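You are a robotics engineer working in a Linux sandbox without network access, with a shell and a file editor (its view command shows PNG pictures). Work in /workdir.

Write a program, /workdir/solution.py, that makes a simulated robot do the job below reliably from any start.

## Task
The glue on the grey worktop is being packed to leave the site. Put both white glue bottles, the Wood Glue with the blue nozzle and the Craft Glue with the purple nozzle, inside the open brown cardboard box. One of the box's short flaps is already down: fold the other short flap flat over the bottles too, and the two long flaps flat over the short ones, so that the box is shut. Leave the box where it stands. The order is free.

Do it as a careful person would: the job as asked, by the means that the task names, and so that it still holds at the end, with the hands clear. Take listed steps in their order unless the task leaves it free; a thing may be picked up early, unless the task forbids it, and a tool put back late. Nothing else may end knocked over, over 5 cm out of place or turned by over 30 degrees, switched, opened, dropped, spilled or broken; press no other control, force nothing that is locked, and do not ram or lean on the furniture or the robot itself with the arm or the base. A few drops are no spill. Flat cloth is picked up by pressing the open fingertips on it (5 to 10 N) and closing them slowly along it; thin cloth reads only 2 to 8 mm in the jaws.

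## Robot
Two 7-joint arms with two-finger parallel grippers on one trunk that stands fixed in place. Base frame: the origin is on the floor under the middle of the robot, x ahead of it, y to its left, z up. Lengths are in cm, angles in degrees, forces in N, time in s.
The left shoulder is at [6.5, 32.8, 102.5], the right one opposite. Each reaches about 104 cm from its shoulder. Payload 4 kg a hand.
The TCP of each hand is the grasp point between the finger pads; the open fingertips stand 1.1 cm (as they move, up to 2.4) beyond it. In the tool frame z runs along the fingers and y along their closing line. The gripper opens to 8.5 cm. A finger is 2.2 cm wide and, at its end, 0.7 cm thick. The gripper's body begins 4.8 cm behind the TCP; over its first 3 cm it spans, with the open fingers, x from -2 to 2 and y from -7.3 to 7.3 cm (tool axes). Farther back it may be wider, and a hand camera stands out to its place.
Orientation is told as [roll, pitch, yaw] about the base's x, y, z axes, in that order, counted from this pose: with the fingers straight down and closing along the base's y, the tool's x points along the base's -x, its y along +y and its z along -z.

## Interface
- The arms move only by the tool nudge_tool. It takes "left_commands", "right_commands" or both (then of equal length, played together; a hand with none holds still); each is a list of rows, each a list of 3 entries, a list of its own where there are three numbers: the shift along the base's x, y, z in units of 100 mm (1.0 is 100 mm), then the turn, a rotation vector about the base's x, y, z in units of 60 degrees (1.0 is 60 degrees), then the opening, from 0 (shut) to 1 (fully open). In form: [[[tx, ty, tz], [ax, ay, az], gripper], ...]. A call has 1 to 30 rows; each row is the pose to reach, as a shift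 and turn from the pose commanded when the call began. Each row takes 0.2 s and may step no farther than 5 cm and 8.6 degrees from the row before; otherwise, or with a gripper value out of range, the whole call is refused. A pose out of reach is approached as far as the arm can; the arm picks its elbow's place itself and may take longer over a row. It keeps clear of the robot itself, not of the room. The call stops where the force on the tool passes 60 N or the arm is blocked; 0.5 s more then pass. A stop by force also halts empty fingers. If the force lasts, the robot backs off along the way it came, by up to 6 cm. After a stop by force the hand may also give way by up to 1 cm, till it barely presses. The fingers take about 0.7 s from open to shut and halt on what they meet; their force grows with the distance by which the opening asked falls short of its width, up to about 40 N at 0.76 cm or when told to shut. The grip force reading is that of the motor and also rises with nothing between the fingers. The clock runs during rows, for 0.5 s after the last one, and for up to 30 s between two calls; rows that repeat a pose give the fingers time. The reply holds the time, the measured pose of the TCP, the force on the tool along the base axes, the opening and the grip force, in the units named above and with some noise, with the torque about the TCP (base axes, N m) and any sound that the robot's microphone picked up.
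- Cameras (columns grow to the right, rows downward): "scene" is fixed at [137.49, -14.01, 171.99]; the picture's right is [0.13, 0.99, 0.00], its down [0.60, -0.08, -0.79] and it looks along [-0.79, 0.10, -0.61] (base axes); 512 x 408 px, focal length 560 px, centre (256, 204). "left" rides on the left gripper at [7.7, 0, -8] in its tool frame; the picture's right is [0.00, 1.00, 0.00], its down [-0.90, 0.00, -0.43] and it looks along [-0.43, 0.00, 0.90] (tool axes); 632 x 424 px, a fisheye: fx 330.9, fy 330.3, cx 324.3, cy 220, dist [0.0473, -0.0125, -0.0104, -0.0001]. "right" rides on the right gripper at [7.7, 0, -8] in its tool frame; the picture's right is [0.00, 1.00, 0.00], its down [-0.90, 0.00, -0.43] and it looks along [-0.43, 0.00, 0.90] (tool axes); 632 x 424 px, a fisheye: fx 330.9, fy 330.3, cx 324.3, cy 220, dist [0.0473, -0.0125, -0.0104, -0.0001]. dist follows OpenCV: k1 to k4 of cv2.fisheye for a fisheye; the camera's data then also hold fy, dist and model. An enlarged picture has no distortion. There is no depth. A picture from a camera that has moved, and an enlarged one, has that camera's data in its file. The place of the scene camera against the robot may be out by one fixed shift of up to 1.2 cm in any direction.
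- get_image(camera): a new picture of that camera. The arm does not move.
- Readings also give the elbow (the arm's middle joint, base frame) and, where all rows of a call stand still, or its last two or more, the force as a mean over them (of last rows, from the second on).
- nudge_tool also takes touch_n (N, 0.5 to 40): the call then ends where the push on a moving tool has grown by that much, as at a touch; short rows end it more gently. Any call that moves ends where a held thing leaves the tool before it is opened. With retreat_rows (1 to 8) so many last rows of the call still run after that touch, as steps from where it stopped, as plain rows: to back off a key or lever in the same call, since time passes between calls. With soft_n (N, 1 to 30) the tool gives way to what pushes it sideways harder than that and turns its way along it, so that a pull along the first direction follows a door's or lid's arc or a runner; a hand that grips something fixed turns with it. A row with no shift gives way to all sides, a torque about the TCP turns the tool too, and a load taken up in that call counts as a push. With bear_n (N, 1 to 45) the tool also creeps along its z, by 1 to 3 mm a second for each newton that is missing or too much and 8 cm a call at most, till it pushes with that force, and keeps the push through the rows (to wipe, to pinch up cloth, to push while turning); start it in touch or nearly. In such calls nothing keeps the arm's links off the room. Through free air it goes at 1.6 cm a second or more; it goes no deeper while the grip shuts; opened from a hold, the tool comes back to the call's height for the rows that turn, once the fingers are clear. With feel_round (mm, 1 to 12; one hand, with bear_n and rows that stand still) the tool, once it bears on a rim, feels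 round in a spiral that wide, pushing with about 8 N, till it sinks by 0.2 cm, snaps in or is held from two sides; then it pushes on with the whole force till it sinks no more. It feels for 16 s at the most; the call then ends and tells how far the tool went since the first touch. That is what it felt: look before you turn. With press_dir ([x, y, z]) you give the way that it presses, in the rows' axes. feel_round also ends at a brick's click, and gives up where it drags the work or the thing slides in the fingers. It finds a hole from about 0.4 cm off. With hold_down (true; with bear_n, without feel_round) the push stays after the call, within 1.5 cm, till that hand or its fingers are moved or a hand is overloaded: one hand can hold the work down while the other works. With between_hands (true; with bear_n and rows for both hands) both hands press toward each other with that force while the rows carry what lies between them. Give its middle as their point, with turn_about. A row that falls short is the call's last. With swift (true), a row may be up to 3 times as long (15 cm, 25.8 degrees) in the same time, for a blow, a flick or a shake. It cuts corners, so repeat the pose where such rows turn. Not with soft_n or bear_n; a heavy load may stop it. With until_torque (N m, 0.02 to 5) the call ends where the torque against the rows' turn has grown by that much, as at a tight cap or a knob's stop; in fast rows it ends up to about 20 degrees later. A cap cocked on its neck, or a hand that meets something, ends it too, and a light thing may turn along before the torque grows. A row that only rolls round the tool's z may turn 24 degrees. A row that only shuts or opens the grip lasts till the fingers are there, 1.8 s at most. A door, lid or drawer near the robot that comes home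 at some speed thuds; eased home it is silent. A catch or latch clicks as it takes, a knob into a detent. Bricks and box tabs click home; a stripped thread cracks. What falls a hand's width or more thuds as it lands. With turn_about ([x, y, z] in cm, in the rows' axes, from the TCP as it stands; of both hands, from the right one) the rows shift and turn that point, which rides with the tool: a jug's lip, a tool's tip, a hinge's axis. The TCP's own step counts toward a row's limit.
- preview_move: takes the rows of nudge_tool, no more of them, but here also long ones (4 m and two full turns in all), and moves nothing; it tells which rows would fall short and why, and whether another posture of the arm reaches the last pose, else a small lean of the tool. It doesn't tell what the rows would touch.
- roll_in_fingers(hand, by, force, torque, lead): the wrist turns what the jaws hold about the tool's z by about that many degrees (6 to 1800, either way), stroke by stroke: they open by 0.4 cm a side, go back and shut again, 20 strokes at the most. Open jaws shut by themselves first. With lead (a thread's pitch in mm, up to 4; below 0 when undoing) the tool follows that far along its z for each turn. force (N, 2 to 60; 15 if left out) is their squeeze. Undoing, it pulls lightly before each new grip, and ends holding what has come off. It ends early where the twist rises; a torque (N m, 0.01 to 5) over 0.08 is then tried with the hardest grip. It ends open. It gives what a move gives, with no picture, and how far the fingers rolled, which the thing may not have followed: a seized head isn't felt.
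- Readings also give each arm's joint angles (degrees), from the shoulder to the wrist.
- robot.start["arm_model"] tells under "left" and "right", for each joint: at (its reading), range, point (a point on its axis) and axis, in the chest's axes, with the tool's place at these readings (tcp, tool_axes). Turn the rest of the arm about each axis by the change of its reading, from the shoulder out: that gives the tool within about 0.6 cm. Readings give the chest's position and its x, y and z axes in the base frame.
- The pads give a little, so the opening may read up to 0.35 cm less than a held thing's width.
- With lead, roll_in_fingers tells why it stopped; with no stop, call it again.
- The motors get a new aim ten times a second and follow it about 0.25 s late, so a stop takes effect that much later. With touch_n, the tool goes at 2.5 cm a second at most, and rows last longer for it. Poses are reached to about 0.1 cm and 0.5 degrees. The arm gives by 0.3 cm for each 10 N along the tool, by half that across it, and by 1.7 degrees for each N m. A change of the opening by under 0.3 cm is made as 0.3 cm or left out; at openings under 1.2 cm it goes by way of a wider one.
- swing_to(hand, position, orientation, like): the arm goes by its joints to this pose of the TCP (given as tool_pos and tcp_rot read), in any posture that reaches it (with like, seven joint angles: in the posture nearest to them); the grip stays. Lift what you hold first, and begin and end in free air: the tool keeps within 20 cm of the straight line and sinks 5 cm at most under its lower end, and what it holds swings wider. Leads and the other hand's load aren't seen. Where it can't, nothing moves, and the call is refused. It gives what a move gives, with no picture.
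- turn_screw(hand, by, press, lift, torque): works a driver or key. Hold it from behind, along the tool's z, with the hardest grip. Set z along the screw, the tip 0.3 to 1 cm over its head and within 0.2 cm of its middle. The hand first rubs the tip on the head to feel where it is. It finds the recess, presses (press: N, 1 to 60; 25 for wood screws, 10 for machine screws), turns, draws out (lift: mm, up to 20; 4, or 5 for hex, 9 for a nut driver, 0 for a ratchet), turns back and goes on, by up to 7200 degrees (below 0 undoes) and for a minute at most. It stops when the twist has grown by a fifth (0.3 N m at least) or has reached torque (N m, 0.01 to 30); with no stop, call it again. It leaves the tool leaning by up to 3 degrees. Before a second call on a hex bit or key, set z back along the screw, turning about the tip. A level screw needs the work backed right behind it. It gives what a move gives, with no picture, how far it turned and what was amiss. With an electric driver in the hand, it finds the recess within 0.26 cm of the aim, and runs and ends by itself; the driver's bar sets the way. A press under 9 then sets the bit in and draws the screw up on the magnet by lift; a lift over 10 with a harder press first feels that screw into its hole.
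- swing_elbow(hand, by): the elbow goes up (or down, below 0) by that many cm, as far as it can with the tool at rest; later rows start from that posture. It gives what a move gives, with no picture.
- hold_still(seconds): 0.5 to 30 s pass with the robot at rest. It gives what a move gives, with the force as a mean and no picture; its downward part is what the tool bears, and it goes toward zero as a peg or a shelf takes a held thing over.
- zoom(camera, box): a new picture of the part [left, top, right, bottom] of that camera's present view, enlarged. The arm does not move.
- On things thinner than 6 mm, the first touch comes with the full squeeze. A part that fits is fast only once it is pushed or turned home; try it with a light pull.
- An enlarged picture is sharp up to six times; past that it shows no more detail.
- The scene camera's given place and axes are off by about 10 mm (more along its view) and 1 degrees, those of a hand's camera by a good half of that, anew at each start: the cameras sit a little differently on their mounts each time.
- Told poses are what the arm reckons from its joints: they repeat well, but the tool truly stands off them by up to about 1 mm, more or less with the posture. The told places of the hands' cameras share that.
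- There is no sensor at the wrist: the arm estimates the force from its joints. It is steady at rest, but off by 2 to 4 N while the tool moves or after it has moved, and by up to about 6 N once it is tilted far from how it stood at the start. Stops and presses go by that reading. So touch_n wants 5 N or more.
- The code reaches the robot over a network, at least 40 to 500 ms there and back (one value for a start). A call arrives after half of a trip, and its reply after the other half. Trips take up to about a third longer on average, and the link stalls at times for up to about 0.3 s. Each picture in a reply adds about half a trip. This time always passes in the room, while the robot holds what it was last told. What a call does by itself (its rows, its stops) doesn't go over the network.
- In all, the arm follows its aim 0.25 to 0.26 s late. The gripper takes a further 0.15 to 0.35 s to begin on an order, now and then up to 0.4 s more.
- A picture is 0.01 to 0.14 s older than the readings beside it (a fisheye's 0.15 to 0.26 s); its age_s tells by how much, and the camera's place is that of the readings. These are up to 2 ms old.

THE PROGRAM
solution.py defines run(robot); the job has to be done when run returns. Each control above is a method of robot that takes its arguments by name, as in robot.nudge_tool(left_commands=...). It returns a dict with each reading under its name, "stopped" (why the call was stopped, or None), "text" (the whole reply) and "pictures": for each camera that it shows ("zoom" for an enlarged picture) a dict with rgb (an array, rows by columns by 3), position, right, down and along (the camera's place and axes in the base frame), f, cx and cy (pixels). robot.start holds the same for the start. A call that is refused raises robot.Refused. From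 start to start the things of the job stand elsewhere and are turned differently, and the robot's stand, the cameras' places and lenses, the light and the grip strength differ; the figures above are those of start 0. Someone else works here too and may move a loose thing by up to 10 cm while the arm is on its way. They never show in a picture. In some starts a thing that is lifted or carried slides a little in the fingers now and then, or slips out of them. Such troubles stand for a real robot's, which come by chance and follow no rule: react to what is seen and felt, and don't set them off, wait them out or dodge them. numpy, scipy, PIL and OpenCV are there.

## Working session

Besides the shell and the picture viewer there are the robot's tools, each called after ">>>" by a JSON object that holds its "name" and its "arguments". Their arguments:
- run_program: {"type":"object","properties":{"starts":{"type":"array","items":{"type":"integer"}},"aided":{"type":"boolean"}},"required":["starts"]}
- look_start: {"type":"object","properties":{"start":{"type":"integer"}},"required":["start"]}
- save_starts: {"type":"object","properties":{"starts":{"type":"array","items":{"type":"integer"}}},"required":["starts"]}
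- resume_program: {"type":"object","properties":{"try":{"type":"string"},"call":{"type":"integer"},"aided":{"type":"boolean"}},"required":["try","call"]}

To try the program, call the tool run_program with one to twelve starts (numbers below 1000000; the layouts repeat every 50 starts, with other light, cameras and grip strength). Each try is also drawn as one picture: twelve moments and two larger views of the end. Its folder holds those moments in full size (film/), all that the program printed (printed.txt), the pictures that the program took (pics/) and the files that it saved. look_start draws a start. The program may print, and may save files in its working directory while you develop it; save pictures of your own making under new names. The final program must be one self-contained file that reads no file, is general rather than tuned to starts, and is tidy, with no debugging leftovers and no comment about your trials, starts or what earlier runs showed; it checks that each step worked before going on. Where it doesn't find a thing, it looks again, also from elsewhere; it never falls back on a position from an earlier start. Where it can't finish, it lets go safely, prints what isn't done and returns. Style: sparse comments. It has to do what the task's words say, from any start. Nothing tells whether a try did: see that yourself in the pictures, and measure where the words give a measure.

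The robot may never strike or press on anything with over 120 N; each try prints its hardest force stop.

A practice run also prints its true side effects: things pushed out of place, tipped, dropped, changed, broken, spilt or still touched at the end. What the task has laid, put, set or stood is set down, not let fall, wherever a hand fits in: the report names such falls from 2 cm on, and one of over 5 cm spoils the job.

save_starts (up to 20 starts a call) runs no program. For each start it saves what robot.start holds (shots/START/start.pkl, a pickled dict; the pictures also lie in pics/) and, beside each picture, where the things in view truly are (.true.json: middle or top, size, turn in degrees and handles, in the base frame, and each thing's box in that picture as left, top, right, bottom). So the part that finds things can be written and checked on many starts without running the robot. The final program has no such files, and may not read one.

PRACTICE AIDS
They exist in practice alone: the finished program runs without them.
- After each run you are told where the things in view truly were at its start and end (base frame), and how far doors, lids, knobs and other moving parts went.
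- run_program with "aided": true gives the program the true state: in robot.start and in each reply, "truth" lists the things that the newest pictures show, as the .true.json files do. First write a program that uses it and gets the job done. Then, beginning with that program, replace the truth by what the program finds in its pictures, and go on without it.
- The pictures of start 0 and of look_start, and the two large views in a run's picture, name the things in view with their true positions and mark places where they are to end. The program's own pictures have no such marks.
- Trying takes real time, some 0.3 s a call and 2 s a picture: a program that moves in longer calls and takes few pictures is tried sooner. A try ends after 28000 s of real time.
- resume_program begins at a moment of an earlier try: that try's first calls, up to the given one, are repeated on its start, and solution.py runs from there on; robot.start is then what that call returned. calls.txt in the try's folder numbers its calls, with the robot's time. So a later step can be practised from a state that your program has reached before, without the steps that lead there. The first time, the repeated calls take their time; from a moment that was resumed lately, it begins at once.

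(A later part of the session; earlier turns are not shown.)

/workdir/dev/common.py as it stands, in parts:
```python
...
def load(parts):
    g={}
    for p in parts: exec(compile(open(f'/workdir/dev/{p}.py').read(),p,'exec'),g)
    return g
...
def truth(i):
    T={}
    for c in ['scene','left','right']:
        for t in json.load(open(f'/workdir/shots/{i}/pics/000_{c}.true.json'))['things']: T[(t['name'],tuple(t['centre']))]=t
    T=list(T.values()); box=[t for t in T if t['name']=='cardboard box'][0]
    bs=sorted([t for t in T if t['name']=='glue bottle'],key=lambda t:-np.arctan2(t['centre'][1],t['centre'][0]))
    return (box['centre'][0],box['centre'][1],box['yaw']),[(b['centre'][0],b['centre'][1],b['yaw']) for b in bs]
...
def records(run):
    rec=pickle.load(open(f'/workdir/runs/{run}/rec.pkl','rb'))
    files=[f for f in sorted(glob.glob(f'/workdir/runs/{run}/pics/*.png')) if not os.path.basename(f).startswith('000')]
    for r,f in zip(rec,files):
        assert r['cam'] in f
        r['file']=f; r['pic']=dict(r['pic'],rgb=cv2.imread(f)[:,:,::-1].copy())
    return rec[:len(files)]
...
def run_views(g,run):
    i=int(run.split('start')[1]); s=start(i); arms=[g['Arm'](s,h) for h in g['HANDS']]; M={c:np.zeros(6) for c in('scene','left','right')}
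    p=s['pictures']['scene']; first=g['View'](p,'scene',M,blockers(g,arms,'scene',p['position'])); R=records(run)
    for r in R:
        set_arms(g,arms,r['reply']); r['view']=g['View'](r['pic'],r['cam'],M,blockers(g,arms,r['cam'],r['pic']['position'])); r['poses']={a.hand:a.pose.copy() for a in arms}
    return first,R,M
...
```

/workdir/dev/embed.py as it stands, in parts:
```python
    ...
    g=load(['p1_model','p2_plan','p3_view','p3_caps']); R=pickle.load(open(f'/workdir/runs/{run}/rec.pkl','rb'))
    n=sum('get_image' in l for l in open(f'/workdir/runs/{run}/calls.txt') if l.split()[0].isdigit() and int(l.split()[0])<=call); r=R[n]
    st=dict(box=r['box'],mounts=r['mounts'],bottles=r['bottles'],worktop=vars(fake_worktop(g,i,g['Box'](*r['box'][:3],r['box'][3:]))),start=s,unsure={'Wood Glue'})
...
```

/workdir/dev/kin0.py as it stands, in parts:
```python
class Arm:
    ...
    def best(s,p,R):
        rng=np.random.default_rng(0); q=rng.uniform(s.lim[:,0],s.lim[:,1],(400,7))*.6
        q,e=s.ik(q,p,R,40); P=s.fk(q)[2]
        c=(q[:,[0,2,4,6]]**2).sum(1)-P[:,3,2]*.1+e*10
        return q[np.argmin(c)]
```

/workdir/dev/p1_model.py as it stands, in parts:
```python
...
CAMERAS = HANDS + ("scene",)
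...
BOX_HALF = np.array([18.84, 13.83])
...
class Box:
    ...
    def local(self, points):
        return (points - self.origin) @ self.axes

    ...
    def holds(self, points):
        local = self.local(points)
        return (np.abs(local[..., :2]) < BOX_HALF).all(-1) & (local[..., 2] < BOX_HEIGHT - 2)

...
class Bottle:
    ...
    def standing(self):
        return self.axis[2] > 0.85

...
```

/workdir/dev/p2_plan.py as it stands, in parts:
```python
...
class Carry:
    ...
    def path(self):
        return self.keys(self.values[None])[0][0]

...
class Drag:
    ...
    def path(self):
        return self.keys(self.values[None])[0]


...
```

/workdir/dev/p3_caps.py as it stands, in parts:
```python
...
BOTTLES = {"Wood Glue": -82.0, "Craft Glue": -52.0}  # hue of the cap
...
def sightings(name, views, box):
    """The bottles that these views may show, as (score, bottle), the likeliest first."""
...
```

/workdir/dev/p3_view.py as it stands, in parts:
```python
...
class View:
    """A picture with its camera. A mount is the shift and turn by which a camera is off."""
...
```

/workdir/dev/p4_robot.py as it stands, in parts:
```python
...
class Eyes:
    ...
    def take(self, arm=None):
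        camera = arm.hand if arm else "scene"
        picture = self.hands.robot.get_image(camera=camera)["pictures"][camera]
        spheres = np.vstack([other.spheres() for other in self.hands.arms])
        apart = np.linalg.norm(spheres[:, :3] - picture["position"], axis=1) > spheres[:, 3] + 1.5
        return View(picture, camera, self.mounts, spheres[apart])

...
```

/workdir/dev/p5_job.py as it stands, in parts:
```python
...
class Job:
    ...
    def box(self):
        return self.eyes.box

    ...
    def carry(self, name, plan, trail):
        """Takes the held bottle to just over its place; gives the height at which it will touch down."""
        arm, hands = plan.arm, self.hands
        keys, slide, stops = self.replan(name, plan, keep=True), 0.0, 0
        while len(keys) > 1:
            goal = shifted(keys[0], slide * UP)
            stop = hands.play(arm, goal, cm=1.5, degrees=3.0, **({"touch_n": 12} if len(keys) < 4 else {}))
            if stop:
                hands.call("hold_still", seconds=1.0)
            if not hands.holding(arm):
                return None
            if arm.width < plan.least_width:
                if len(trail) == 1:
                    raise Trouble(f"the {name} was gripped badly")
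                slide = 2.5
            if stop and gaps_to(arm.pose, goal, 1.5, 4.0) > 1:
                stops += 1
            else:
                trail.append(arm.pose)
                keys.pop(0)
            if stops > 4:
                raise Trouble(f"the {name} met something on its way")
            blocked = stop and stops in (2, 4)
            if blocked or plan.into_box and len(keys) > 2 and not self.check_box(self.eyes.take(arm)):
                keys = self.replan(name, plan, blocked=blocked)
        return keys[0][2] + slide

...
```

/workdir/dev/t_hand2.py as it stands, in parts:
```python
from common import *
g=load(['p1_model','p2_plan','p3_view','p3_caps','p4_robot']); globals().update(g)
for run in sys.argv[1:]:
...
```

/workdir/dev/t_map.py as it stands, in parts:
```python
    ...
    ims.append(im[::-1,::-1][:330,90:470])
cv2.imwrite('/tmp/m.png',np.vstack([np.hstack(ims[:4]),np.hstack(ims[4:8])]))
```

>>> {"name": "run_program", "arguments": {"starts": [1007,1031,1027,1018,1021,1000,1012,1025,1033,1037,1023,1017], "aided": false}}

```text
start 1007: the program ran to its end; ended at 317 s after 141 calls; force stops 0; side effects: none; picture: runs/026_start1007/film.png
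truly, at the start (base frame, cm): glue bottle middle [63.1, 31.8, 98.7], turned -121.0 degrees; cardboard box middle [73.0, 5.0, 101.3], turned 180.0 degrees; glue bottle middle [55.7, -24.4, 98.7], turned 32.0 degrees; cardboard box right flap middle [50.9, 5.0, 118.7], turned to 30.1 degrees (shut -90.0, open 60.0); cardboard box back flap middle [73.0, -13.5, 118.0], turned to 45.2 degrees (shut -90.0, open 60.0); cardboard box front flap middle [73.0, 23.5, 118.0], turned to 45.2 degrees (shut -90.0, open 60.0)
truly, at the end (base frame, cm): cardboard box middle [73.0, 5.0, 101.3], turned 180.0 degrees; cardboard box right flap middle [61.2, 5.0, 112.7], turned to -90.0 degrees (shut -90.0, open 60.0); cardboard box back flap middle [73.0, -1.9, 113.2], turned to -90.0 degrees (shut -90.0, open 60.0); cardboard box front flap middle [73.0, 11.9, 113.2], turned to -90.0 degrees (shut -90.0, open 60.0)
truly, parts that move: cardboard box right flap turns from -90 (shut) to 60 (open) degrees: 30.1 at the start, -90 to 30.1 on the way, -90 at the end; cardboard box back flap turns from -90 (shut) to 60 (open) degrees: 45.2 at the start, -90 to 45.4 on the way, -90 at the end; cardboard box front flap turns from -90 (shut) to 60 (open) degrees: 45.2 at the start, -90 to 45.6 on the way, -90 at the end; cardboard box left flap turns from -90 (shut) to 60 (open) degrees: -90 at the start, -90 to -90 on the way, -90 at the end; sealant gun trigger slides from 0 (shut) to 28 (open) mm: -0 at the start, -0 to -0 on the way, -0 at the end; sealant gun rod slides from 0 (shut) to 135 (open) mm: 0 at the start, 0 to 0 on the way, 0 at the end; cordless glue gun trigger slides from 0 (shut) to 16 (open) mm: -0 at the start, -0 to -0 on the way, -0 at the end; cordless glue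 gun switch slides from 0 (shut) to 12 (open) mm: 0 at the start, 0 to 0 on the way, 0 at the end
Both bottles are in the box and it is shut.

start 1031: the program ran to its end; ended at 371 s after 163 calls; force stops 0; side effects: none; picture: runs/026_start1031/film.png
truly, at the start (base frame, cm): glue bottle middle [63.2, 26.6, 98.7], turned -75.0 degrees; cardboard box middle [83.0, 5.0, 101.3], turned 180.0 degrees; glue bottle middle [74.4, -21.6, 98.7], turned 148.0 degrees; cardboard box right flap middle [60.9, 5.0, 118.7], turned to 30.1 degrees (shut -90.0, open 60.0); cardboard box back flap middle [83.0, -13.5, 118.0], turned to 45.2 degrees (shut -90.0, open 60.0); cardboard box front flap middle [83.0, 23.5, 118.0], turned to 45.2 degrees (shut -90.0, open 60.0)
truly, at the end (base frame, cm): cardboard box middle [83.0, 5.0, 101.3], turned 180.0 degrees; cardboard box right flap middle [71.2, 5.0, 112.7], turned to -90.0 degrees (shut -90.0, open 60.0); cardboard box back flap middle [83.0, -1.9, 113.2], turned to -90.0 degrees (shut -90.0, open 60.0); cardboard box front flap middle [83.0, 11.9, 113.2], turned to -90.0 degrees (shut -90.0, open 60.0)
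truly, parts that move: cardboard box right flap turns from -90 (shut) to 60 (open) degrees: 30.1 at the start, -90 to 30.1 on the way, -90 at the end; cardboard box back flap turns from -90 (shut) to 60 (open) degrees: 45.2 at the start, -90 to 45.5 on the way, -90 at the end; cardboard box front flap turns from -90 (shut) to 60 (open) degrees: 45.2 at the start, -90 to 45.6 on the way, -90 at the end; cardboard box left flap turns from -90 (shut) to 60 (open) degrees: -90 at the start, -90 to -90 on the way, -90 at the end; sealant gun trigger slides from 0 (shut) to 28 (open) mm: -0 at the start, -0 to -0 on the way, -0 at the end; sealant gun rod slides from 0 (shut) to 135 (open) mm: 0 at the start, 0 to 0 on the way, 0 at the end; moisture meter switch slides from 0 (shut) to 12 (open) mm: 0 at the start, 0 to 0 on the way, 0 at the end
Both bottles are in the box and it is shut.

start 1027: the program ran to its end; ended at 344 s after 139 calls; force stops 0; side effects: none; picture: runs/026_start1027/film.png
truly, at the start (base frame, cm): glue bottle middle [70.2, 28.3, 98.7], turned 51.0 degrees; cardboard box middle [72.7, -1.6, 101.3], turned 79.0 degrees; glue bottle middle [72.7, -50.6, 98.7], turned 136.0 degrees; cardboard box right flap middle [77.1, 20.1, 118.7], turned to 30.1 degrees (shut -90.0, open 60.0); cardboard box back flap middle [54.5, 2.1, 118.0], turned to 45.2 degrees (shut -90.0, open 60.0); cardboard box front flap middle [90.9, -5.3, 118.0], turned to 45.2 degrees (shut -90.0, open 60.0); cardboard box left flap middle [70.3, -13.2, 112.7], turned to -90.0 degrees (shut -90.0, open 60.0)
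truly, at the end (base frame, cm): cardboard box middle [72.7, -1.6, 101.3], turned 78.0 degrees; cardboard box right flap middle [75.1, 10.0, 112.7], turned to -90.0 degrees (shut -90.0, open 60.0); cardboard box back flap middle [65.9, -0.2, 113.2], turned to -90.0 degrees (shut -90.0, open 60.0); cardboard box front flap middle [79.5, -3.0, 113.2], turned to -90.0 degrees (shut -90.0, open 60.0)
truly, parts that move: cardboard box right flap turns from -90 (shut) to 60 (open) degrees: 30.1 at the start, -90 to 30.1 on the way, -90 at the end; cardboard box back flap turns from -90 (shut) to 60 (open) degrees: 45.2 at the start, -90 to 45.4 on the way, -90 at the end; cardboard box front flap turns from -90 (shut) to 60 (open) degrees: 45.2 at the start, -90 to 45.6 on the way, -90 at the end; cardboard box left flap turns from -90 (shut) to 60 (open) degrees: -90 at the start, -90 to -90 on the way, -90 at the end; sealant gun trigger slides from 0 (shut) to 28 (open) mm: -0 at the start, -0 to -0 on the way, -0 at the end; sealant gun rod slides from 0 (shut) to 135 (open) mm: 0 at the start, 0 to 0 on the way, 0 at the end; cordless glue gun trigger slides from 0 (shut) to 16 (open) mm: -0 at the start, -0 to -0 on the way, -0 at the end; cordless glue gun switch slides from 0 (shut) to 12 (open) mm: 0 at the start, 0 to 0 on the way, 0 at the end
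Both bottles are in the box and it is shut.

start 1018: the program ran to its end; ended at 299 s after 136 calls; force stops 0; side effects: none; picture: runs/026_start1018/film.png
truly, at the start (base frame, cm): glue bottle middle [87.5, 50.2, 98.7], turned -141.0 degrees; cardboard box middle [74.5, 15.6, 101.3], turned -100.0 degrees; glue bottle middle [65.0, -56.5, 98.7], turned -74.0 degrees; cardboard box right flap middle [70.6, -6.2, 118.7], turned to 30.1 degrees (shut -90.0, open 60.0); cardboard box back flap middle [92.7, 12.3, 118.0], turned to 45.2 degrees (shut -90.0, open 60.0); cardboard box front flap middle [56.3, 18.9, 118.0], turned to 45.2 degrees (shut -90.0, open 60.0); cardboard box left flap middle [76.6, 27.3, 112.7], turned to -90.0 degrees (shut -90.0, open 60.0)
truly, at the end (base frame, cm): cardboard box middle [74.5, 15.6, 101.3], turned -100.0 degrees; cardboard box right flap middle [72.4, 3.9, 112.7], turned to -90.0 degrees (shut -90.0, open 60.0); cardboard box back flap middle [81.3, 14.4, 113.2], turned to -90.0 degrees (shut -90.0, open 60.0); cardboard box front flap middle [67.7, 16.8, 113.2], turned to -90.0 degrees (shut -90.0, open 60.0)
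truly, parts that move: cardboard box right flap turns from -90 (shut) to 60 (open) degrees: 30.1 at the start, -90 to 30.1 on the way, -90 at the end; cardboard box back flap turns from -90 (shut) to 60 (open) degrees: 45.2 at the start, -90 to 45.6 on the way, -90 at the end; cardboard box front flap turns from -90 (shut) to 60 (open) degrees: 45.2 at the start, -90 to 45.4 on the way, -90 at the end; cardboard box left flap turns from -90 (shut) to 60 (open) degrees: -90 at the start, -90 to -90 on the way, -90 at the end; cordless brad nailer safety nose slides from 0 (shut) to 8 (open) mm: -0 at the start, -0 to -0 on the way, -0 at the end; cordless glue gun trigger slides from 0 (shut) to 16 (open) mm: -0 at the start, -0 to -0 on the way, -0 at the end; cordless glue gun switch slides from 0 (shut) to 12 (open) mm: 0 at the start, 0 to 0 on the way, 0 at the end; cordless glue gun stick slides from 0 (shut) to 55 (open) mm: -0 at the start, -0 to -0 on the way, -0 at the end
Both bottles are in the box and it is shut.

start 1021: the program ran to its end; ended at 302 s after 134 calls; force stops 0; side effects: none; picture: runs/026_start1021/film.png
truly, at the start (base frame, cm): glue bottle middle [65.3, 49.8, 98.7], turned -62.0 degrees; cardboard box middle [69.9, -2.6, 101.3], turned 76.0 degrees; glue bottle middle [68.0, -43.1, 98.7], turned -151.0 degrees; cardboard box right flap middle [75.2, 18.9, 118.7], turned to 30.1 degrees (shut -90.0, open 60.0); cardboard box back flap middle [51.9, 1.8, 118.0], turned to 45.2 degrees (shut -90.0, open 60.0); cardboard box front flap middle [87.9, -7.0, 118.0], turned to 45.2 degrees (shut -90.0, open 60.0); cardboard box left flap middle [67.1, -14.1, 112.7], turned to -90.0 degrees (shut -90.0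, open 60.0)
truly, at the end (base frame, cm): cardboard box middle [69.9, -2.6, 101.3], turned 76.0 degrees; cardboard box right flap middle [72.7, 8.9, 112.7], turned to -90.0 degrees (shut -90.0, open 60.0); cardboard box back flap middle [63.2, -1.0, 113.2], turned to -90.0 degrees (shut -90.0, open 60.0); cardboard box front flap middle [76.6, -4.2, 113.2], turned to -90.0 degrees (shut -90.0, open 60.0); cardboard box left flap middle [67.1, -14.1, 112.7], turned to -90.0 degrees (shut -90.0, open 60.0)
truly, parts that move: cardboard box right flap turns from -90 (shut) to 60 (open) degrees: 30.1 at the start, -90 to 30.1 on the way, -90 at the end; cardboard box back flap turns from -90 (shut) to 60 (open) degrees: 45.2 at the start, -90 to 45.4 on the way, -90 at the end; cardboard box front flap turns from -90 (shut) to 60 (open) degrees: 45.2 at the start, -90 to 45.6 on the way, -90 at the end; cardboard box left flap turns from -90 (shut) to 60 (open) degrees: -90 at the start, -90 to -90 on the way, -90 at the end; cordless glue gun trigger slides from 0 (shut) to 16 (open) mm: -0 at the start, -0 to -0 on the way, -0 at the end; cordless brad nailer safety nose slides from 0 (shut) to 8 (open) mm: -0 at the start, -0 to -0 on the way, -0 at the end; sealant gun rod slides from 0 (shut) to 135 (open) mm: 0 at the start, 0 to 0 on the way, 0 at the end; cordless glue gun switch slides from 0 (shut) to 12 (open) mm: 0 at the start, 0 to 0 on the way, 0 at the end
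Both bottles are in the box and it is shut.

start 1000: the program ran to its end; ended at 319 s after 137 calls; force stops 0; side effects: none; picture: runs/026_start1000/film.png
truly, at the start (base frame, cm): glue bottle middle [66.1, 27.3, 98.7], turned 105.0 degrees; cardboard box middle [74.5, 0.1, 101.3], turned -95.0 degrees; glue bottle middle [62.1, -33.9, 98.7], turned 72.0 degrees; cardboard box right flap middle [72.5, -21.9, 118.7], turned to 30.1 degrees (shut -90.0, open 60.0); cardboard box back flap middle [93.0, -1.5, 118.0], turned to 45.2 degrees (shut -90.0, open 60.0); cardboard box front flap middle [56.0, 1.7, 118.0], turned to 45.2 degrees (shut -90.0, open 60.0); cardboard box left flap middle [75.6, 11.9, 112.7], turned to -90.0 degrees (shut -90.0, open 60.0)
truly, at the end (base frame, cm): glue bottle middle [71.5, -11.1, 99.3], turned 71.0 degrees; cardboard box middle [74.5, 0.2, 101.3], turned -95.0 degrees; cardboard box right flap middle [73.5, -11.6, 112.7], turned to -90.0 degrees (shut -90.0, open 60.0); cardboard box back flap middle [81.4, -0.4, 113.2], turned to -90.0 degrees (shut -90.0, open 60.0); cardboard box front flap middle [67.7, 0.8, 113.2], turned to -90.0 degrees (shut -90.0, open 60.0)
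truly, parts that move: cardboard box right flap turns from -90 (shut) to 60 (open) degrees: 30.1 at the start, -90 to 30.1 on the way, -90 at the end; cardboard box back flap turns from -90 (shut) to 60 (open) degrees: 45.2 at the start, -90 to 45.6 on the way, -90 at the end; cardboard box front flap turns from -90 (shut) to 60 (open) degrees: 45.2 at the start, -90 to 45.4 on the way, -90 at the end; cardboard box left flap turns from -90 (shut) to 60 (open) degrees: -90 at the start, -90 to -90 on the way, -90 at the end; sealant gun trigger slides from 0 (shut) to 28 (open) mm: -0 at the start, -0 to -0 on the way, -0 at the end; sealant gun rod slides from 0 (shut) to 135 (open) mm: 0 at the start, 0 to 0 on the way, 0 at the end
Both bottles are in the box and it is shut.

start 1012: the program ran to its end; ended at 300 s after 136 calls; force stops 0; side effects: none; picture: runs/026_start1012/film.png
truly, at the start (base frame, cm): glue bottle middle [82.7, 46.1, 98.7], turned -80.0 degrees; cardboard box middle [71.4, -2.9, 101.3], turned -92.0 degrees; glue bottle middle [60.5, -50.1, 98.7], turned -90.0 degrees; cardboard box right flap middle [70.6, -25.0, 118.7], turned to 30.1 degrees (shut -90.0, open 60.0); cardboard box back flap middle [89.9, -3.6, 118.0], turned to 45.2 degrees (shut -90.0, open 60.0); cardboard box front flap middle [52.9, -2.2, 118.0], turned to 45.2 degrees (shut -90.0, open 60.0); cardboard box left flap middle [71.8, 8.9, 112.7], turned to -90.0 degrees (shut -90.0, open 60.0)
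truly, at the end (base frame, cm): cardboard box middle [71.4, -2.9, 101.3], turned -92.0 degrees; cardboard box right flap middle [71.0, -14.7, 112.7], turned to -90.0 degrees (shut -90.0, open 60.0); cardboard box back flap middle [78.3, -3.1, 113.2], turned to -90.0 degrees (shut -90.0, open 60.0); cardboard box front flap middle [64.5, -2.6, 113.2], turned to -90.0 degrees (shut -90.0, open 60.0)
truly, parts that move: cardboard box right flap turns from -90 (shut) to 60 (open) degrees: 30.1 at the start, -90 to 30.1 on the way, -90 at the end; cardboard box back flap turns from -90 (shut) to 60 (open) degrees: 45.2 at the start, -90 to 45.6 on the way, -90 at the end; cardboard box front flap turns from -90 (shut) to 60 (open) degrees: 45.2 at the start, -90 to 45.4 on the way, -90 at the end; cardboard box left flap turns from -90 (shut) to 60 (open) degrees: -90 at the start, -90 to -90 on the way, -90 at the end; cordless brad nailer safety nose slides from 0 (shut) to 8 (open) mm: -0 at the start, -0 to -0 on the way, -0 at the end; cordless glue gun trigger slides from 0 (shut) to 16 (open) mm: -0 at the start, -0 to -0 on the way, -0 at the end; cordless glue gun switch slides from 0 (shut) to 12 (open) mm: 0 at the start, 0 to 0 on the way, 0 at the end; cordless glue gun stick slides from 0 (shut) to 55 (open) mm: -0 at the start, -0 to -0 on the way, -0 at the end
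Both bottles are in the box and it is shut.

start 1025: the program ran to its end; ended at 394 s after 182 calls; force stops 0; side effects: none; picture: runs/026_start1025/film.png
truly, at the start (base frame, cm): glue bottle middle [16.7, 71.7, 98.7], turned -43.0 degrees; cardboard box middle [48.3, 48.9, 101.3], turned 157.0 degrees; glue bottle middle [74.8, 6.8, 98.7], turned -150.0 degrees; cardboard box right flap middle [27.9, 57.4, 118.7], turned to 30.1 degrees (shut -90.0, open 60.0); cardboard box back flap middle [41.2, 31.8, 118.0], turned to 45.2 degrees (shut -90.0, open 60.0); cardboard box front flap middle [55.4, 66.0, 118.0], turned to 45.2 degrees (shut -90.0, open 60.0); piece of cornice with a glued bead middle [-1.4, 99.0, 91.7], turned -48.0 degrees
truly, at the end (base frame, cm): cardboard box middle [48.3, 48.9, 101.3], turned 157.0 degrees; cardboard box right flap middle [37.4, 53.4, 112.7], turned to -90.0 degrees (shut -90.0, open 60.0); cardboard box back flap middle [45.6, 42.5, 113.2], turned to -90.0 degrees (shut -90.0, open 60.0); cardboard box front flap middle [50.9, 55.2, 113.2], turned to -90.0 degrees (shut -90.0, open 60.0)
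truly, parts that move: cardboard box right flap turns from -90 (shut) to 60 (open) degrees: 30.1 at the start, -90 to 30.1 on the way, -90 at the end; cardboard box back flap turns from -90 (shut) to 60 (open) degrees: 45.2 at the start, -90 to 45.4 on the way, -90 at the end; cardboard box front flap turns from -90 (shut) to 60 (open) degrees: 45.2 at the start, -90 to 45.5 on the way, -90 at the end; cardboard box left flap turns from -90 (shut) to 60 (open) degrees: -90 at the start, -90 to -90 on the way, -90 at the end; sealant gun trigger slides from 0 (shut) to 28 (open) mm: -0 at the start, -0 to -0 on the way, -0 at the end; cordless glue gun trigger slides from 0 (shut) to 16 (open) mm: -0 at the start, -0 to -0 on the way, -0 at the end; sealant gun rod slides from 0 (shut) to 135 (open) mm: 0 at the start, 0 to 0 on the way, 0 at the end; moisture meter switch slides from 0 (shut) to 12 (open) mm: 0 at the start, 0 to 0 on the way, 0 at the end
Both bottles are in the box and it is shut.

start 1033: the program ran to its end; ended at 415 s after 193 calls; force stops 0; side effects: none; picture: runs/026_start1033/film.png
truly, at the start (base frame, cm): glue bottle middle [74.7, 54.8, 98.7], turned 153.0 degrees; cardboard box middle [75.9, 17.6, 101.3], turned -87.0 degrees; glue bottle middle [88.3, -26.0, 98.7], turned 112.0 degrees; cardboard box right flap middle [77.0, -4.5, 118.7], turned to 30.1 degrees (shut -90.0, open 60.0); cardboard box back flap middle [94.4, 18.5, 118.0], turned to 45.2 degrees (shut -90.0, open 60.0); cardboard box front flap middle [57.4, 16.7, 118.0], turned to 45.2 degrees (shut -90.0, open 60.0); cardboard box left flap middle [75.3, 29.4, 112.7], turned to -90.0 degrees (shut -90.0, open 60.0)
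truly, at the end (base frame, cm): cardboard box middle [76.2, 17.4, 101.3], turned -88.0 degrees; cardboard box right flap middle [76.6, 5.5, 112.7], turned to -90.0 degrees (shut -90.0, open 60.0); cardboard box back flap middle [83.1, 17.6, 113.2], turned to -90.0 degrees (shut -90.0, open 60.0); cardboard box front flap middle [69.3, 17.1, 113.2], turned to -90.0 degrees (shut -90.0, open 60.0)
truly, parts that move: cardboard box right flap turns from -90 (shut) to 60 (open) degrees: 30.1 at the start, -90 to 30.1 on the way, -90 at the end; cardboard box back flap turns from -90 (shut) to 60 (open) degrees: 45.2 at the start, -90 to 45.6 on the way, -90 at the end; cardboard box front flap turns from -90 (shut) to 60 (open) degrees: 45.2 at the start, -90 to 45.4 on the way, -90 at the end; cardboard box left flap turns from -90 (shut) to 60 (open) degrees: -90 at the start, -90 to -90 on the way, -90 at the end; cordless brad nailer safety nose slides from 0 (shut) to 8 (open) mm: -0 at the start, -0 to -0 on the way, -0 at the end; cordless glue gun trigger slides from 0 (shut) to 16 (open) mm: -0 at the start, -0 to -0 on the way, -0 at the end; cordless glue gun switch slides from 0 (shut) to 12 (open) mm: 0 at the start, 0 to 0 on the way, 0 at the end; sealant gun rod slides from 0 (shut) to 135 (open) mm: 0 at the start, 0 to 0 on the way, 0 at the end
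Both bottles are in the box and it is shut.

start 1037: the program ran to its end; ended at 509 s after 219 calls; force stops 0; side effects: none; picture: runs/026_start1037/film.png
truly, at the start (base frame, cm): glue bottle middle [80.0, 24.9, 98.7], turned 53.0 degrees; cardboard box middle [83.0, 0.0, 101.3], turned 180.0 degrees; glue bottle middle [62.7, -30.1, 98.7], turned 118.0 degrees; cardboard box right flap middle [60.9, 0.0, 118.7], turned to 30.1 degrees (shut -90.0, open 60.0); cardboard box back flap middle [83.0, -18.5, 118.0], turned to 45.2 degrees (shut -90.0, open 60.0); cardboard box front flap middle [83.0, 18.5, 118.0], turned to 45.2 degrees (shut -90.0, open 60.0)
truly, at the end (base frame, cm): cardboard box middle [83.0, 0.0, 101.3], turned -180.0 degrees; cardboard box right flap middle [71.2, 0.0, 112.7], turned to -90.0 degrees (shut -90.0, open 60.0); cardboard box back flap middle [83.0, -6.9, 113.2], turned to -90.0 degrees (shut -90.0, open 60.0); cardboard box front flap middle [83.0, 6.9, 113.2], turned to -90.0 degrees (shut -90.0, open 60.0)
truly, parts that move: cardboard box right flap turns from -90 (shut) to 60 (open) degrees: 30.1 at the start, -90 to 30.1 on the way, -90 at the end; cardboard box back flap turns from -90 (shut) to 60 (open) degrees: 45.2 at the start, -90 to 45.4 on the way, -90 at the end; cardboard box front flap turns from -90 (shut) to 60 (open) degrees: 45.2 at the start, -90 to 45.6 on the way, -90 at the end; cardboard box left flap turns from -90 (shut) to 60 (open) degrees: -90 at the start, -90 to -90 on the way, -90 at the end; sealant gun trigger slides from 0 (shut) to 28 (open) mm: -0 at the start, -0 to -0 on the way, -0 at the end; cordless glue gun trigger slides from 0 (shut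) to 16 (open) mm: -0 at the start, -0 to -0 on the way, -0 at the end; sealant gun rod slides from 0 (shut) to 135 (open) mm: 0 at the start, 0 to 0 on the way, 0 at the end; cordless glue gun switch slides from 0 (shut) to 12 (open) mm: 0 at the start, 0 to 0 on the way, 0 at the end
Both bottles are in the box and it is shut.

start 1023: the program ran to its end; ended at 361 s after 166 calls; force stops 0; side effects: none; picture: runs/026_start1023/film.png
truly, at the start (base frame, cm): glue bottle middle [69.7, 19.8, 98.7], turned 2.0 degrees; cardboard box middle [78.0, 0.0, 101.3], turned 180.0 degrees; glue bottle middle [64.9, -31.4, 98.7], turned 88.0 degrees; cardboard box right flap middle [55.9, 0.0, 118.7], turned to 30.1 degrees (shut -90.0, open 60.0); cardboard box back flap middle [78.0, -18.5, 118.0], turned to 45.2 degrees (shut -90.0, open 60.0); cardboard box front flap middle [78.0, 18.5, 118.0], turned to 45.2 degrees (shut -90.0, open 60.0)
truly, at the end (base frame, cm): cardboard box middle [78.0, 0.0, 101.3], turned -180.0 degrees; cardboard box right flap middle [66.2, 0.0, 112.7], turned to -90.0 degrees (shut -90.0, open 60.0); cardboard box back flap middle [78.0, -6.9, 113.2], turned to -90.0 degrees (shut -90.0, open 60.0); cardboard box front flap middle [78.0, 6.9, 113.2], turned to -90.0 degrees (shut -90.0, open 60.0)
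truly, parts that move: cardboard box right flap turns from -90 (shut) to 60 (open) degrees: 30.1 at the start, -90 to 30.1 on the way, -90 at the end; cardboard box back flap turns from -90 (shut) to 60 (open) degrees: 45.2 at the start, -90 to 45.4 on the way, -90 at the end; cardboard box front flap turns from -90 (shut) to 60 (open) degrees: 45.2 at the start, -90 to 45.5 on the way, -90 at the end; cardboard box left flap turns from -90 (shut) to 60 (open) degrees: -90 at the start, -90 to -90 on the way, -90 at the end; sealant gun trigger slides from 0 (shut) to 28 (open) mm: -0 at the start, -0 to -0 on the way, -0 at the end; sealant gun rod slides from 0 (shut) to 135 (open) mm: 0 at the start, 0 to 0 on the way, 0 at the end; cordless glue gun trigger slides from 0 (shut) to 16 (open) mm: -0 at the start, -0 to -0 on the way, -0 at the end; cordless glue gun switch slides from 0 (shut) to 12 (open) mm: 0 at the start, 0 to 0 on the way, 0 at the end
Both bottles are in the box and it is shut.

start 1017: the program ran to its end; ended at 487 s after 200 calls; force stops 0; side effects: none; picture: runs/026_start1017/film.png
truly, at the start (base frame, cm): glue bottle middle [90.5, -21.5, 98.7], turned 22.0 degrees; cardboard box middle [59.8, -33.0, 101.3], turned 51.0 degrees; glue bottle middle [7.9, -74.7, 98.7], turned 158.0 degrees; cardboard box right flap middle [73.6, -15.7, 118.7], turned to 30.1 degrees (shut -90.0, open 60.0); cardboard box back flap middle [45.3, -21.4, 118.0], turned to 45.2 degrees (shut -90.0, open 60.0); cardboard box front flap middle [74.3, -44.5, 118.0], turned to 45.2 degrees (shut -90.0, open 60.0); cardboard box left flap middle [52.4, -42.2, 112.7], turned to -90.0 degrees (shut -90.0, open 60.0)
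truly, at the end (base frame, cm): cardboard box middle [59.8, -33.0, 101.3], turned 51.0 degrees; glue bottle middle [63.0, -27.4, 99.3], turned -173.0 degrees; cardboard box right flap middle [67.2, -23.7, 112.7], turned to -90.0 degrees (shut -90.0, open 60.0); cardboard box back flap middle [54.4, -28.6, 113.2], turned to -90.0 degrees (shut -90.0, open 60.0); cardboard box front flap middle [65.2, -37.3, 113.2], turned to -90.0 degrees (shut -90.0, open 60.0); cardboard box left flap middle [52.4, -42.2, 112.7], turned to -90.0 degrees (shut -90.0, open 60.0)
truly, parts that move: cardboard box right flap turns from -90 (shut) to 60 (open) degrees: 30.1 at the start, -90 to 30.1 on the way, -90 at the end; cardboard box back flap turns from -90 (shut) to 60 (open) degrees: 45.2 at the start, -90 to 45.4 on the way, -90 at the end; cardboard box front flap turns from -90 (shut) to 60 (open) degrees: 45.2 at the start, -90 to 45.6 on the way, -90 at the end; cardboard box left flap turns from -90 (shut) to 60 (open) degrees: -90 at the start, -90 to -90 on the way, -90 at the end; sealant gun trigger slides from 0 (shut) to 28 (open) mm: -0 at the start, -0 to -0 on the way, -0 at the end; cordless glue gun trigger slides from 0 (shut) to 16 (open) mm: -0 at the start, -0 to -0 on the way, -0 at the end; cordless glue gun switch slides from 0 (shut) to 12 (open) mm: 0 at the start, 0 to 0 on the way, 0 at the end; sealant gun rod slides from 0 (shut) to 135 (open) mm: 0 at the start, 0 to 0 on the way, 0 at the end
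Both bottles are in the box and it is shut.
```

```bash
cd /workdir/dev; cat > t_check.py <<'EOF'
from common import *
g=load(['p1_model','p2_plan','p3_view','p3_caps']); globals().update(g)
tiles=[]
for d in sys.argv[1:]:
    n=int(d.split('start')[1]); b,_=truth(n%50); box=Box(*b); M={c:np.zeros(6) for c in CAMERAS}; best={}
    calls=[l.split() for l in open(d+'/calls.txt')]; holds=[(c[0],c[1]) for c in calls if c[-1]=='hold_still']
    for f in sorted(glob.glob(d+'/pics/*_left.json')+glob.glob(d+'/pics/*_right.json')):
        p=json.load(open(f)); L=box.local(np.array(p['position']))
        if not((np.abs(L[:2])<BOX_HALF+8).all() and L[2]<40): continue
        p['rgb']=cv2.imread(f[:-4]+'png')[:,:,::-1].copy(); v=View(p,'left',M,np.array([[0,0,0,1.]]))
        for name in BOTTLES:
            for sc,bt in sightings(name,[v],box)[:1]:
                if sc>.8 and box.holds(bt.cap) and bt.cap[2]<106 and sc>best.get(name,(0,))[0]: best[name]=(sc,bt,v,os.path.basename(f))
    print(n,'holds',holds,[(k[0],box.local(x[1].cap).round(1).tolist(),'up' if x[1].standing() else 'lying',x[3][:3]) for k,x in best.items()])
    for name in BOTTLES:
        t=cv2.resize(best[name][2].rgb,(212,142),interpolation=cv2.INTER_AREA) if name in best else np.zeros((142,212,3),np.uint8)
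        t=np.uint8(255*(t/255.)**.7); cv2.putText(t,str(n),(3,16),0,.55,(255,255,0),2); tiles.append(t)
while len(tiles)%6: tiles.append(tiles[0]*0)
cv2.imwrite('/tmp/m.png',np.vstack([np.hstack(tiles[i:i+6]) for i in range(0,len(tiles),6)])[:,:,::-1])
EOF
python t_check.py ../runs/026_*
```

```text
1000 holds [] [('W', [11.8, -1.9, 14.6], 'up', '084'), ('C', [-0.1, 0.5, 14.7], 'up', '113')]
1007 holds [] [('W', [0.0, 6.0, 14.5], 'up', '084'), ('C', [4.8, -2.9, 14.5], 'up', '114')]
1012 holds [] [('W', [12.2, -2.4, 14.7], 'up', '083'), ('C', [0.2, 3.5, 14.7], 'up', '111')]
1017 holds [('73', '161.1')] [('W', [11.7, -7.2, 14.7], 'up', '159'), ('C', [5.9, 0.7, 14.7], 'up', '185')]
1018 holds [] [('W', [11.4, 7.1, 14.6], 'up', '083'), ('C', [4.0, 2.0, 14.6], 'up', '111')]
1021 holds [] [('W', [11.1, -7.1, 14.8], 'up', '111'), ('C', [7.6, 2.1, 14.7], 'up', '111')]
1023 holds [] [('W', [1.0, 3.4, 14.5], 'up', '147'), ('C', [6.8, -4.9, 14.5], 'up', '147')]
1025 holds [] [('W', [-1.5, 6.6, 15.5], 'up', '141'), ('C', [-2.9, -5.5, 14.7], 'up', '167')]
1027 holds [] [('W', [9.6, -7.4, 15.2], 'up', '115'), ('C', [8.2, 2.5, 15.5], 'up', '115')]
1031 holds [('84', '196.8')] [('W', [-1.2, -1.0, 14.6], 'up', '139'), ('C', [8.2, -2.3, 14.6], 'up', '139')]
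1033 holds [('94', '195.6'), ('117', '232.9')] [('W', [10.5, 6.0, 14.6], 'up', '086'), ('C', [3.1, 0.2, 14.9], 'up', '171')]
1037 holds [('63', '139.5'), ('118', '272.0')] [('W', [1.5, -1.9, 14.8], 'up', '172'), ('C', [8.3, 3.4, 14.9], 'up', '199')]
```

View /tmp/m.png

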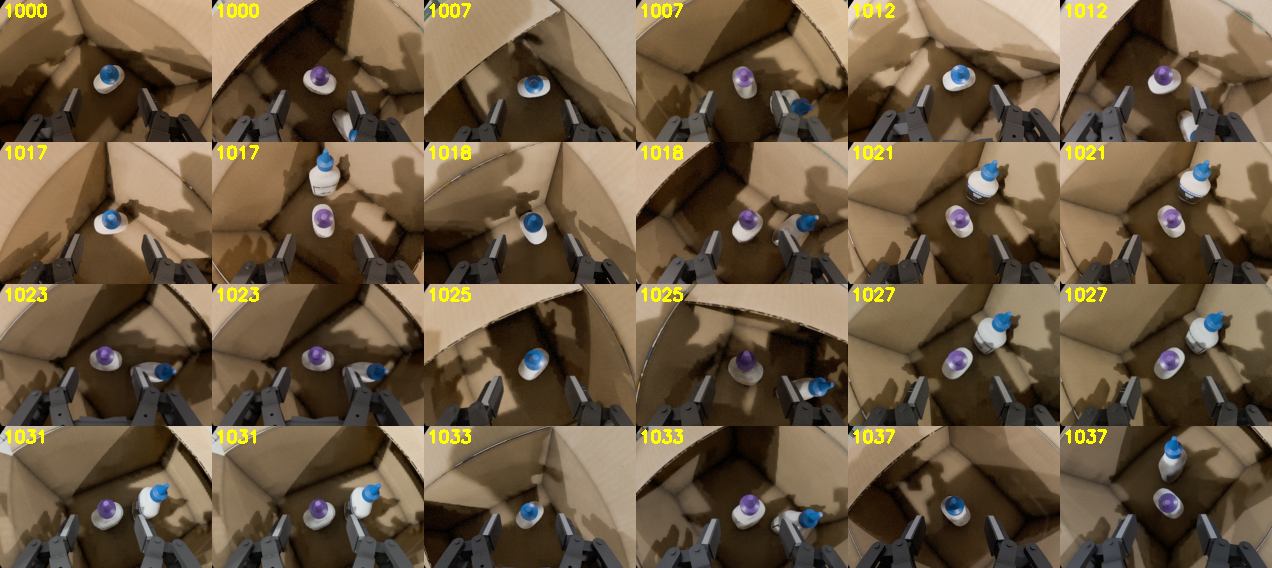

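```bash
cd /workdir/dev; cat > t_after.py <<'EOF'
from common import *
tiles=[]
for d in sys.argv[1:]:
    calls=[l.split() for l in open(d+'/calls.txt')]; n=d.split('start')[1]
    files=[f for f in sorted(glob.glob(d+'/pics/*.png')) if not os.path.basename(f).startswith('000')]
    shots=[int(c[0]) for c in calls if c[-1]=='get_image']; assert len(shots)==len(files)
    for c in calls:
        if c[-1]!='hold_still': continue
        k=int(c[0]); print(n,k,' '.join(x[-1][:5]+'@'+x[1] for x in calls[k-4:k+8]))
        after=[(s,f) for s,f in zip(shots,files) if s>k]
        sc=[x for x in after if 'scene' in x[1]][0]; hs=[x for x in after if 'scene' not in x[1]][0]
        for s,f in (sc,hs):
            t=cv2.resize(cv2.imread(f),(320,240),interpolation=cv2.INTER_AREA); cv2.putText(t,'%s hold %d pic %d'%(n,k,s),(3,16),0,.5,(0,255,255),2); tiles.append(t)
while len(tiles)%4: tiles.append(tiles[0]*0)
cv2.imwrite('/tmp/m.png',np.vstack([np.hstack(tiles[i:i+4]) for i in range(0,len(tiles),4)]))
EOF
python t_after.py ../runs/026_start10{17,31,33,37}; grep -c hold_still ../runs/020_*/calls.txt | tr '\n' ' '
```

```text
1017 73 nudge@156.5 nudge@157.9 nudge@159.6 hold_@161.1 nudge@163.8 nudge@165.8 nudge@169.4 nudge@172.8 nudge@176.8 nudge@178.4 nudge@180.0 get_i@180.1
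1031 84 get_i@191.7 nudge@193.7 nudge@195.1 hold_@196.8 nudge@197.9 nudge@199.4 nudge@201.1 nudge@202.9 get_i@203.1 nudge@206.9 get_i@207.2 get_i@207.9
1033 94 get_i@191.3 get_i@191.6 nudge@193.9 hold_@195.6 nudge@197.4 nudge@201.5 get_i@201.7 get_i@202.4 nudge@205.7 get_i@205.9 nudge@207.3 get_i@207.4
1033 117 get_i@228.4 get_i@228.7 nudge@231.2 hold_@232.9 nudge@234.8 nudge@238.9 get_i@239.1 get_i@239.8 nudge@243.1 get_i@243.2 nudge@244.6 get_i@244.8
1037 63 get_i@132.1 get_i@132.4 nudge@137.8 hold_@139.5 nudge@141.3 nudge@144.0 get_i@144.2 get_i@145.0 nudge@147.5 get_i@147.7 nudge@149.1 get_i@149.3
1037 118 get_i@265.6 get_i@265.8 nudge@270.2 hold_@272.0 nudge@273.9 nudge@277.0 get_i@277.2 get_i@277.9 nudge@280.2 get_i@280.4 nudge@281.8 get_i@281.9
../runs/020_start127/calls.txt:0 ../runs/020_start130/calls.txt:1 ../runs/020_start134/calls.txt:0 ../runs/020_start136/calls.txt:0 ../runs/020_start138/calls.txt:0 ../runs/020_start139/calls.txt:0 ../runs/020_start141/calls.txt:0 ../runs/020_start147/calls.txt:1 ../runs/020_start148/calls.txt:0 ../runs/020_start149/calls.txt:0 ../runs/020_start231/calls.txt:0 ../runs/020_start267/calls.txt:0 
```

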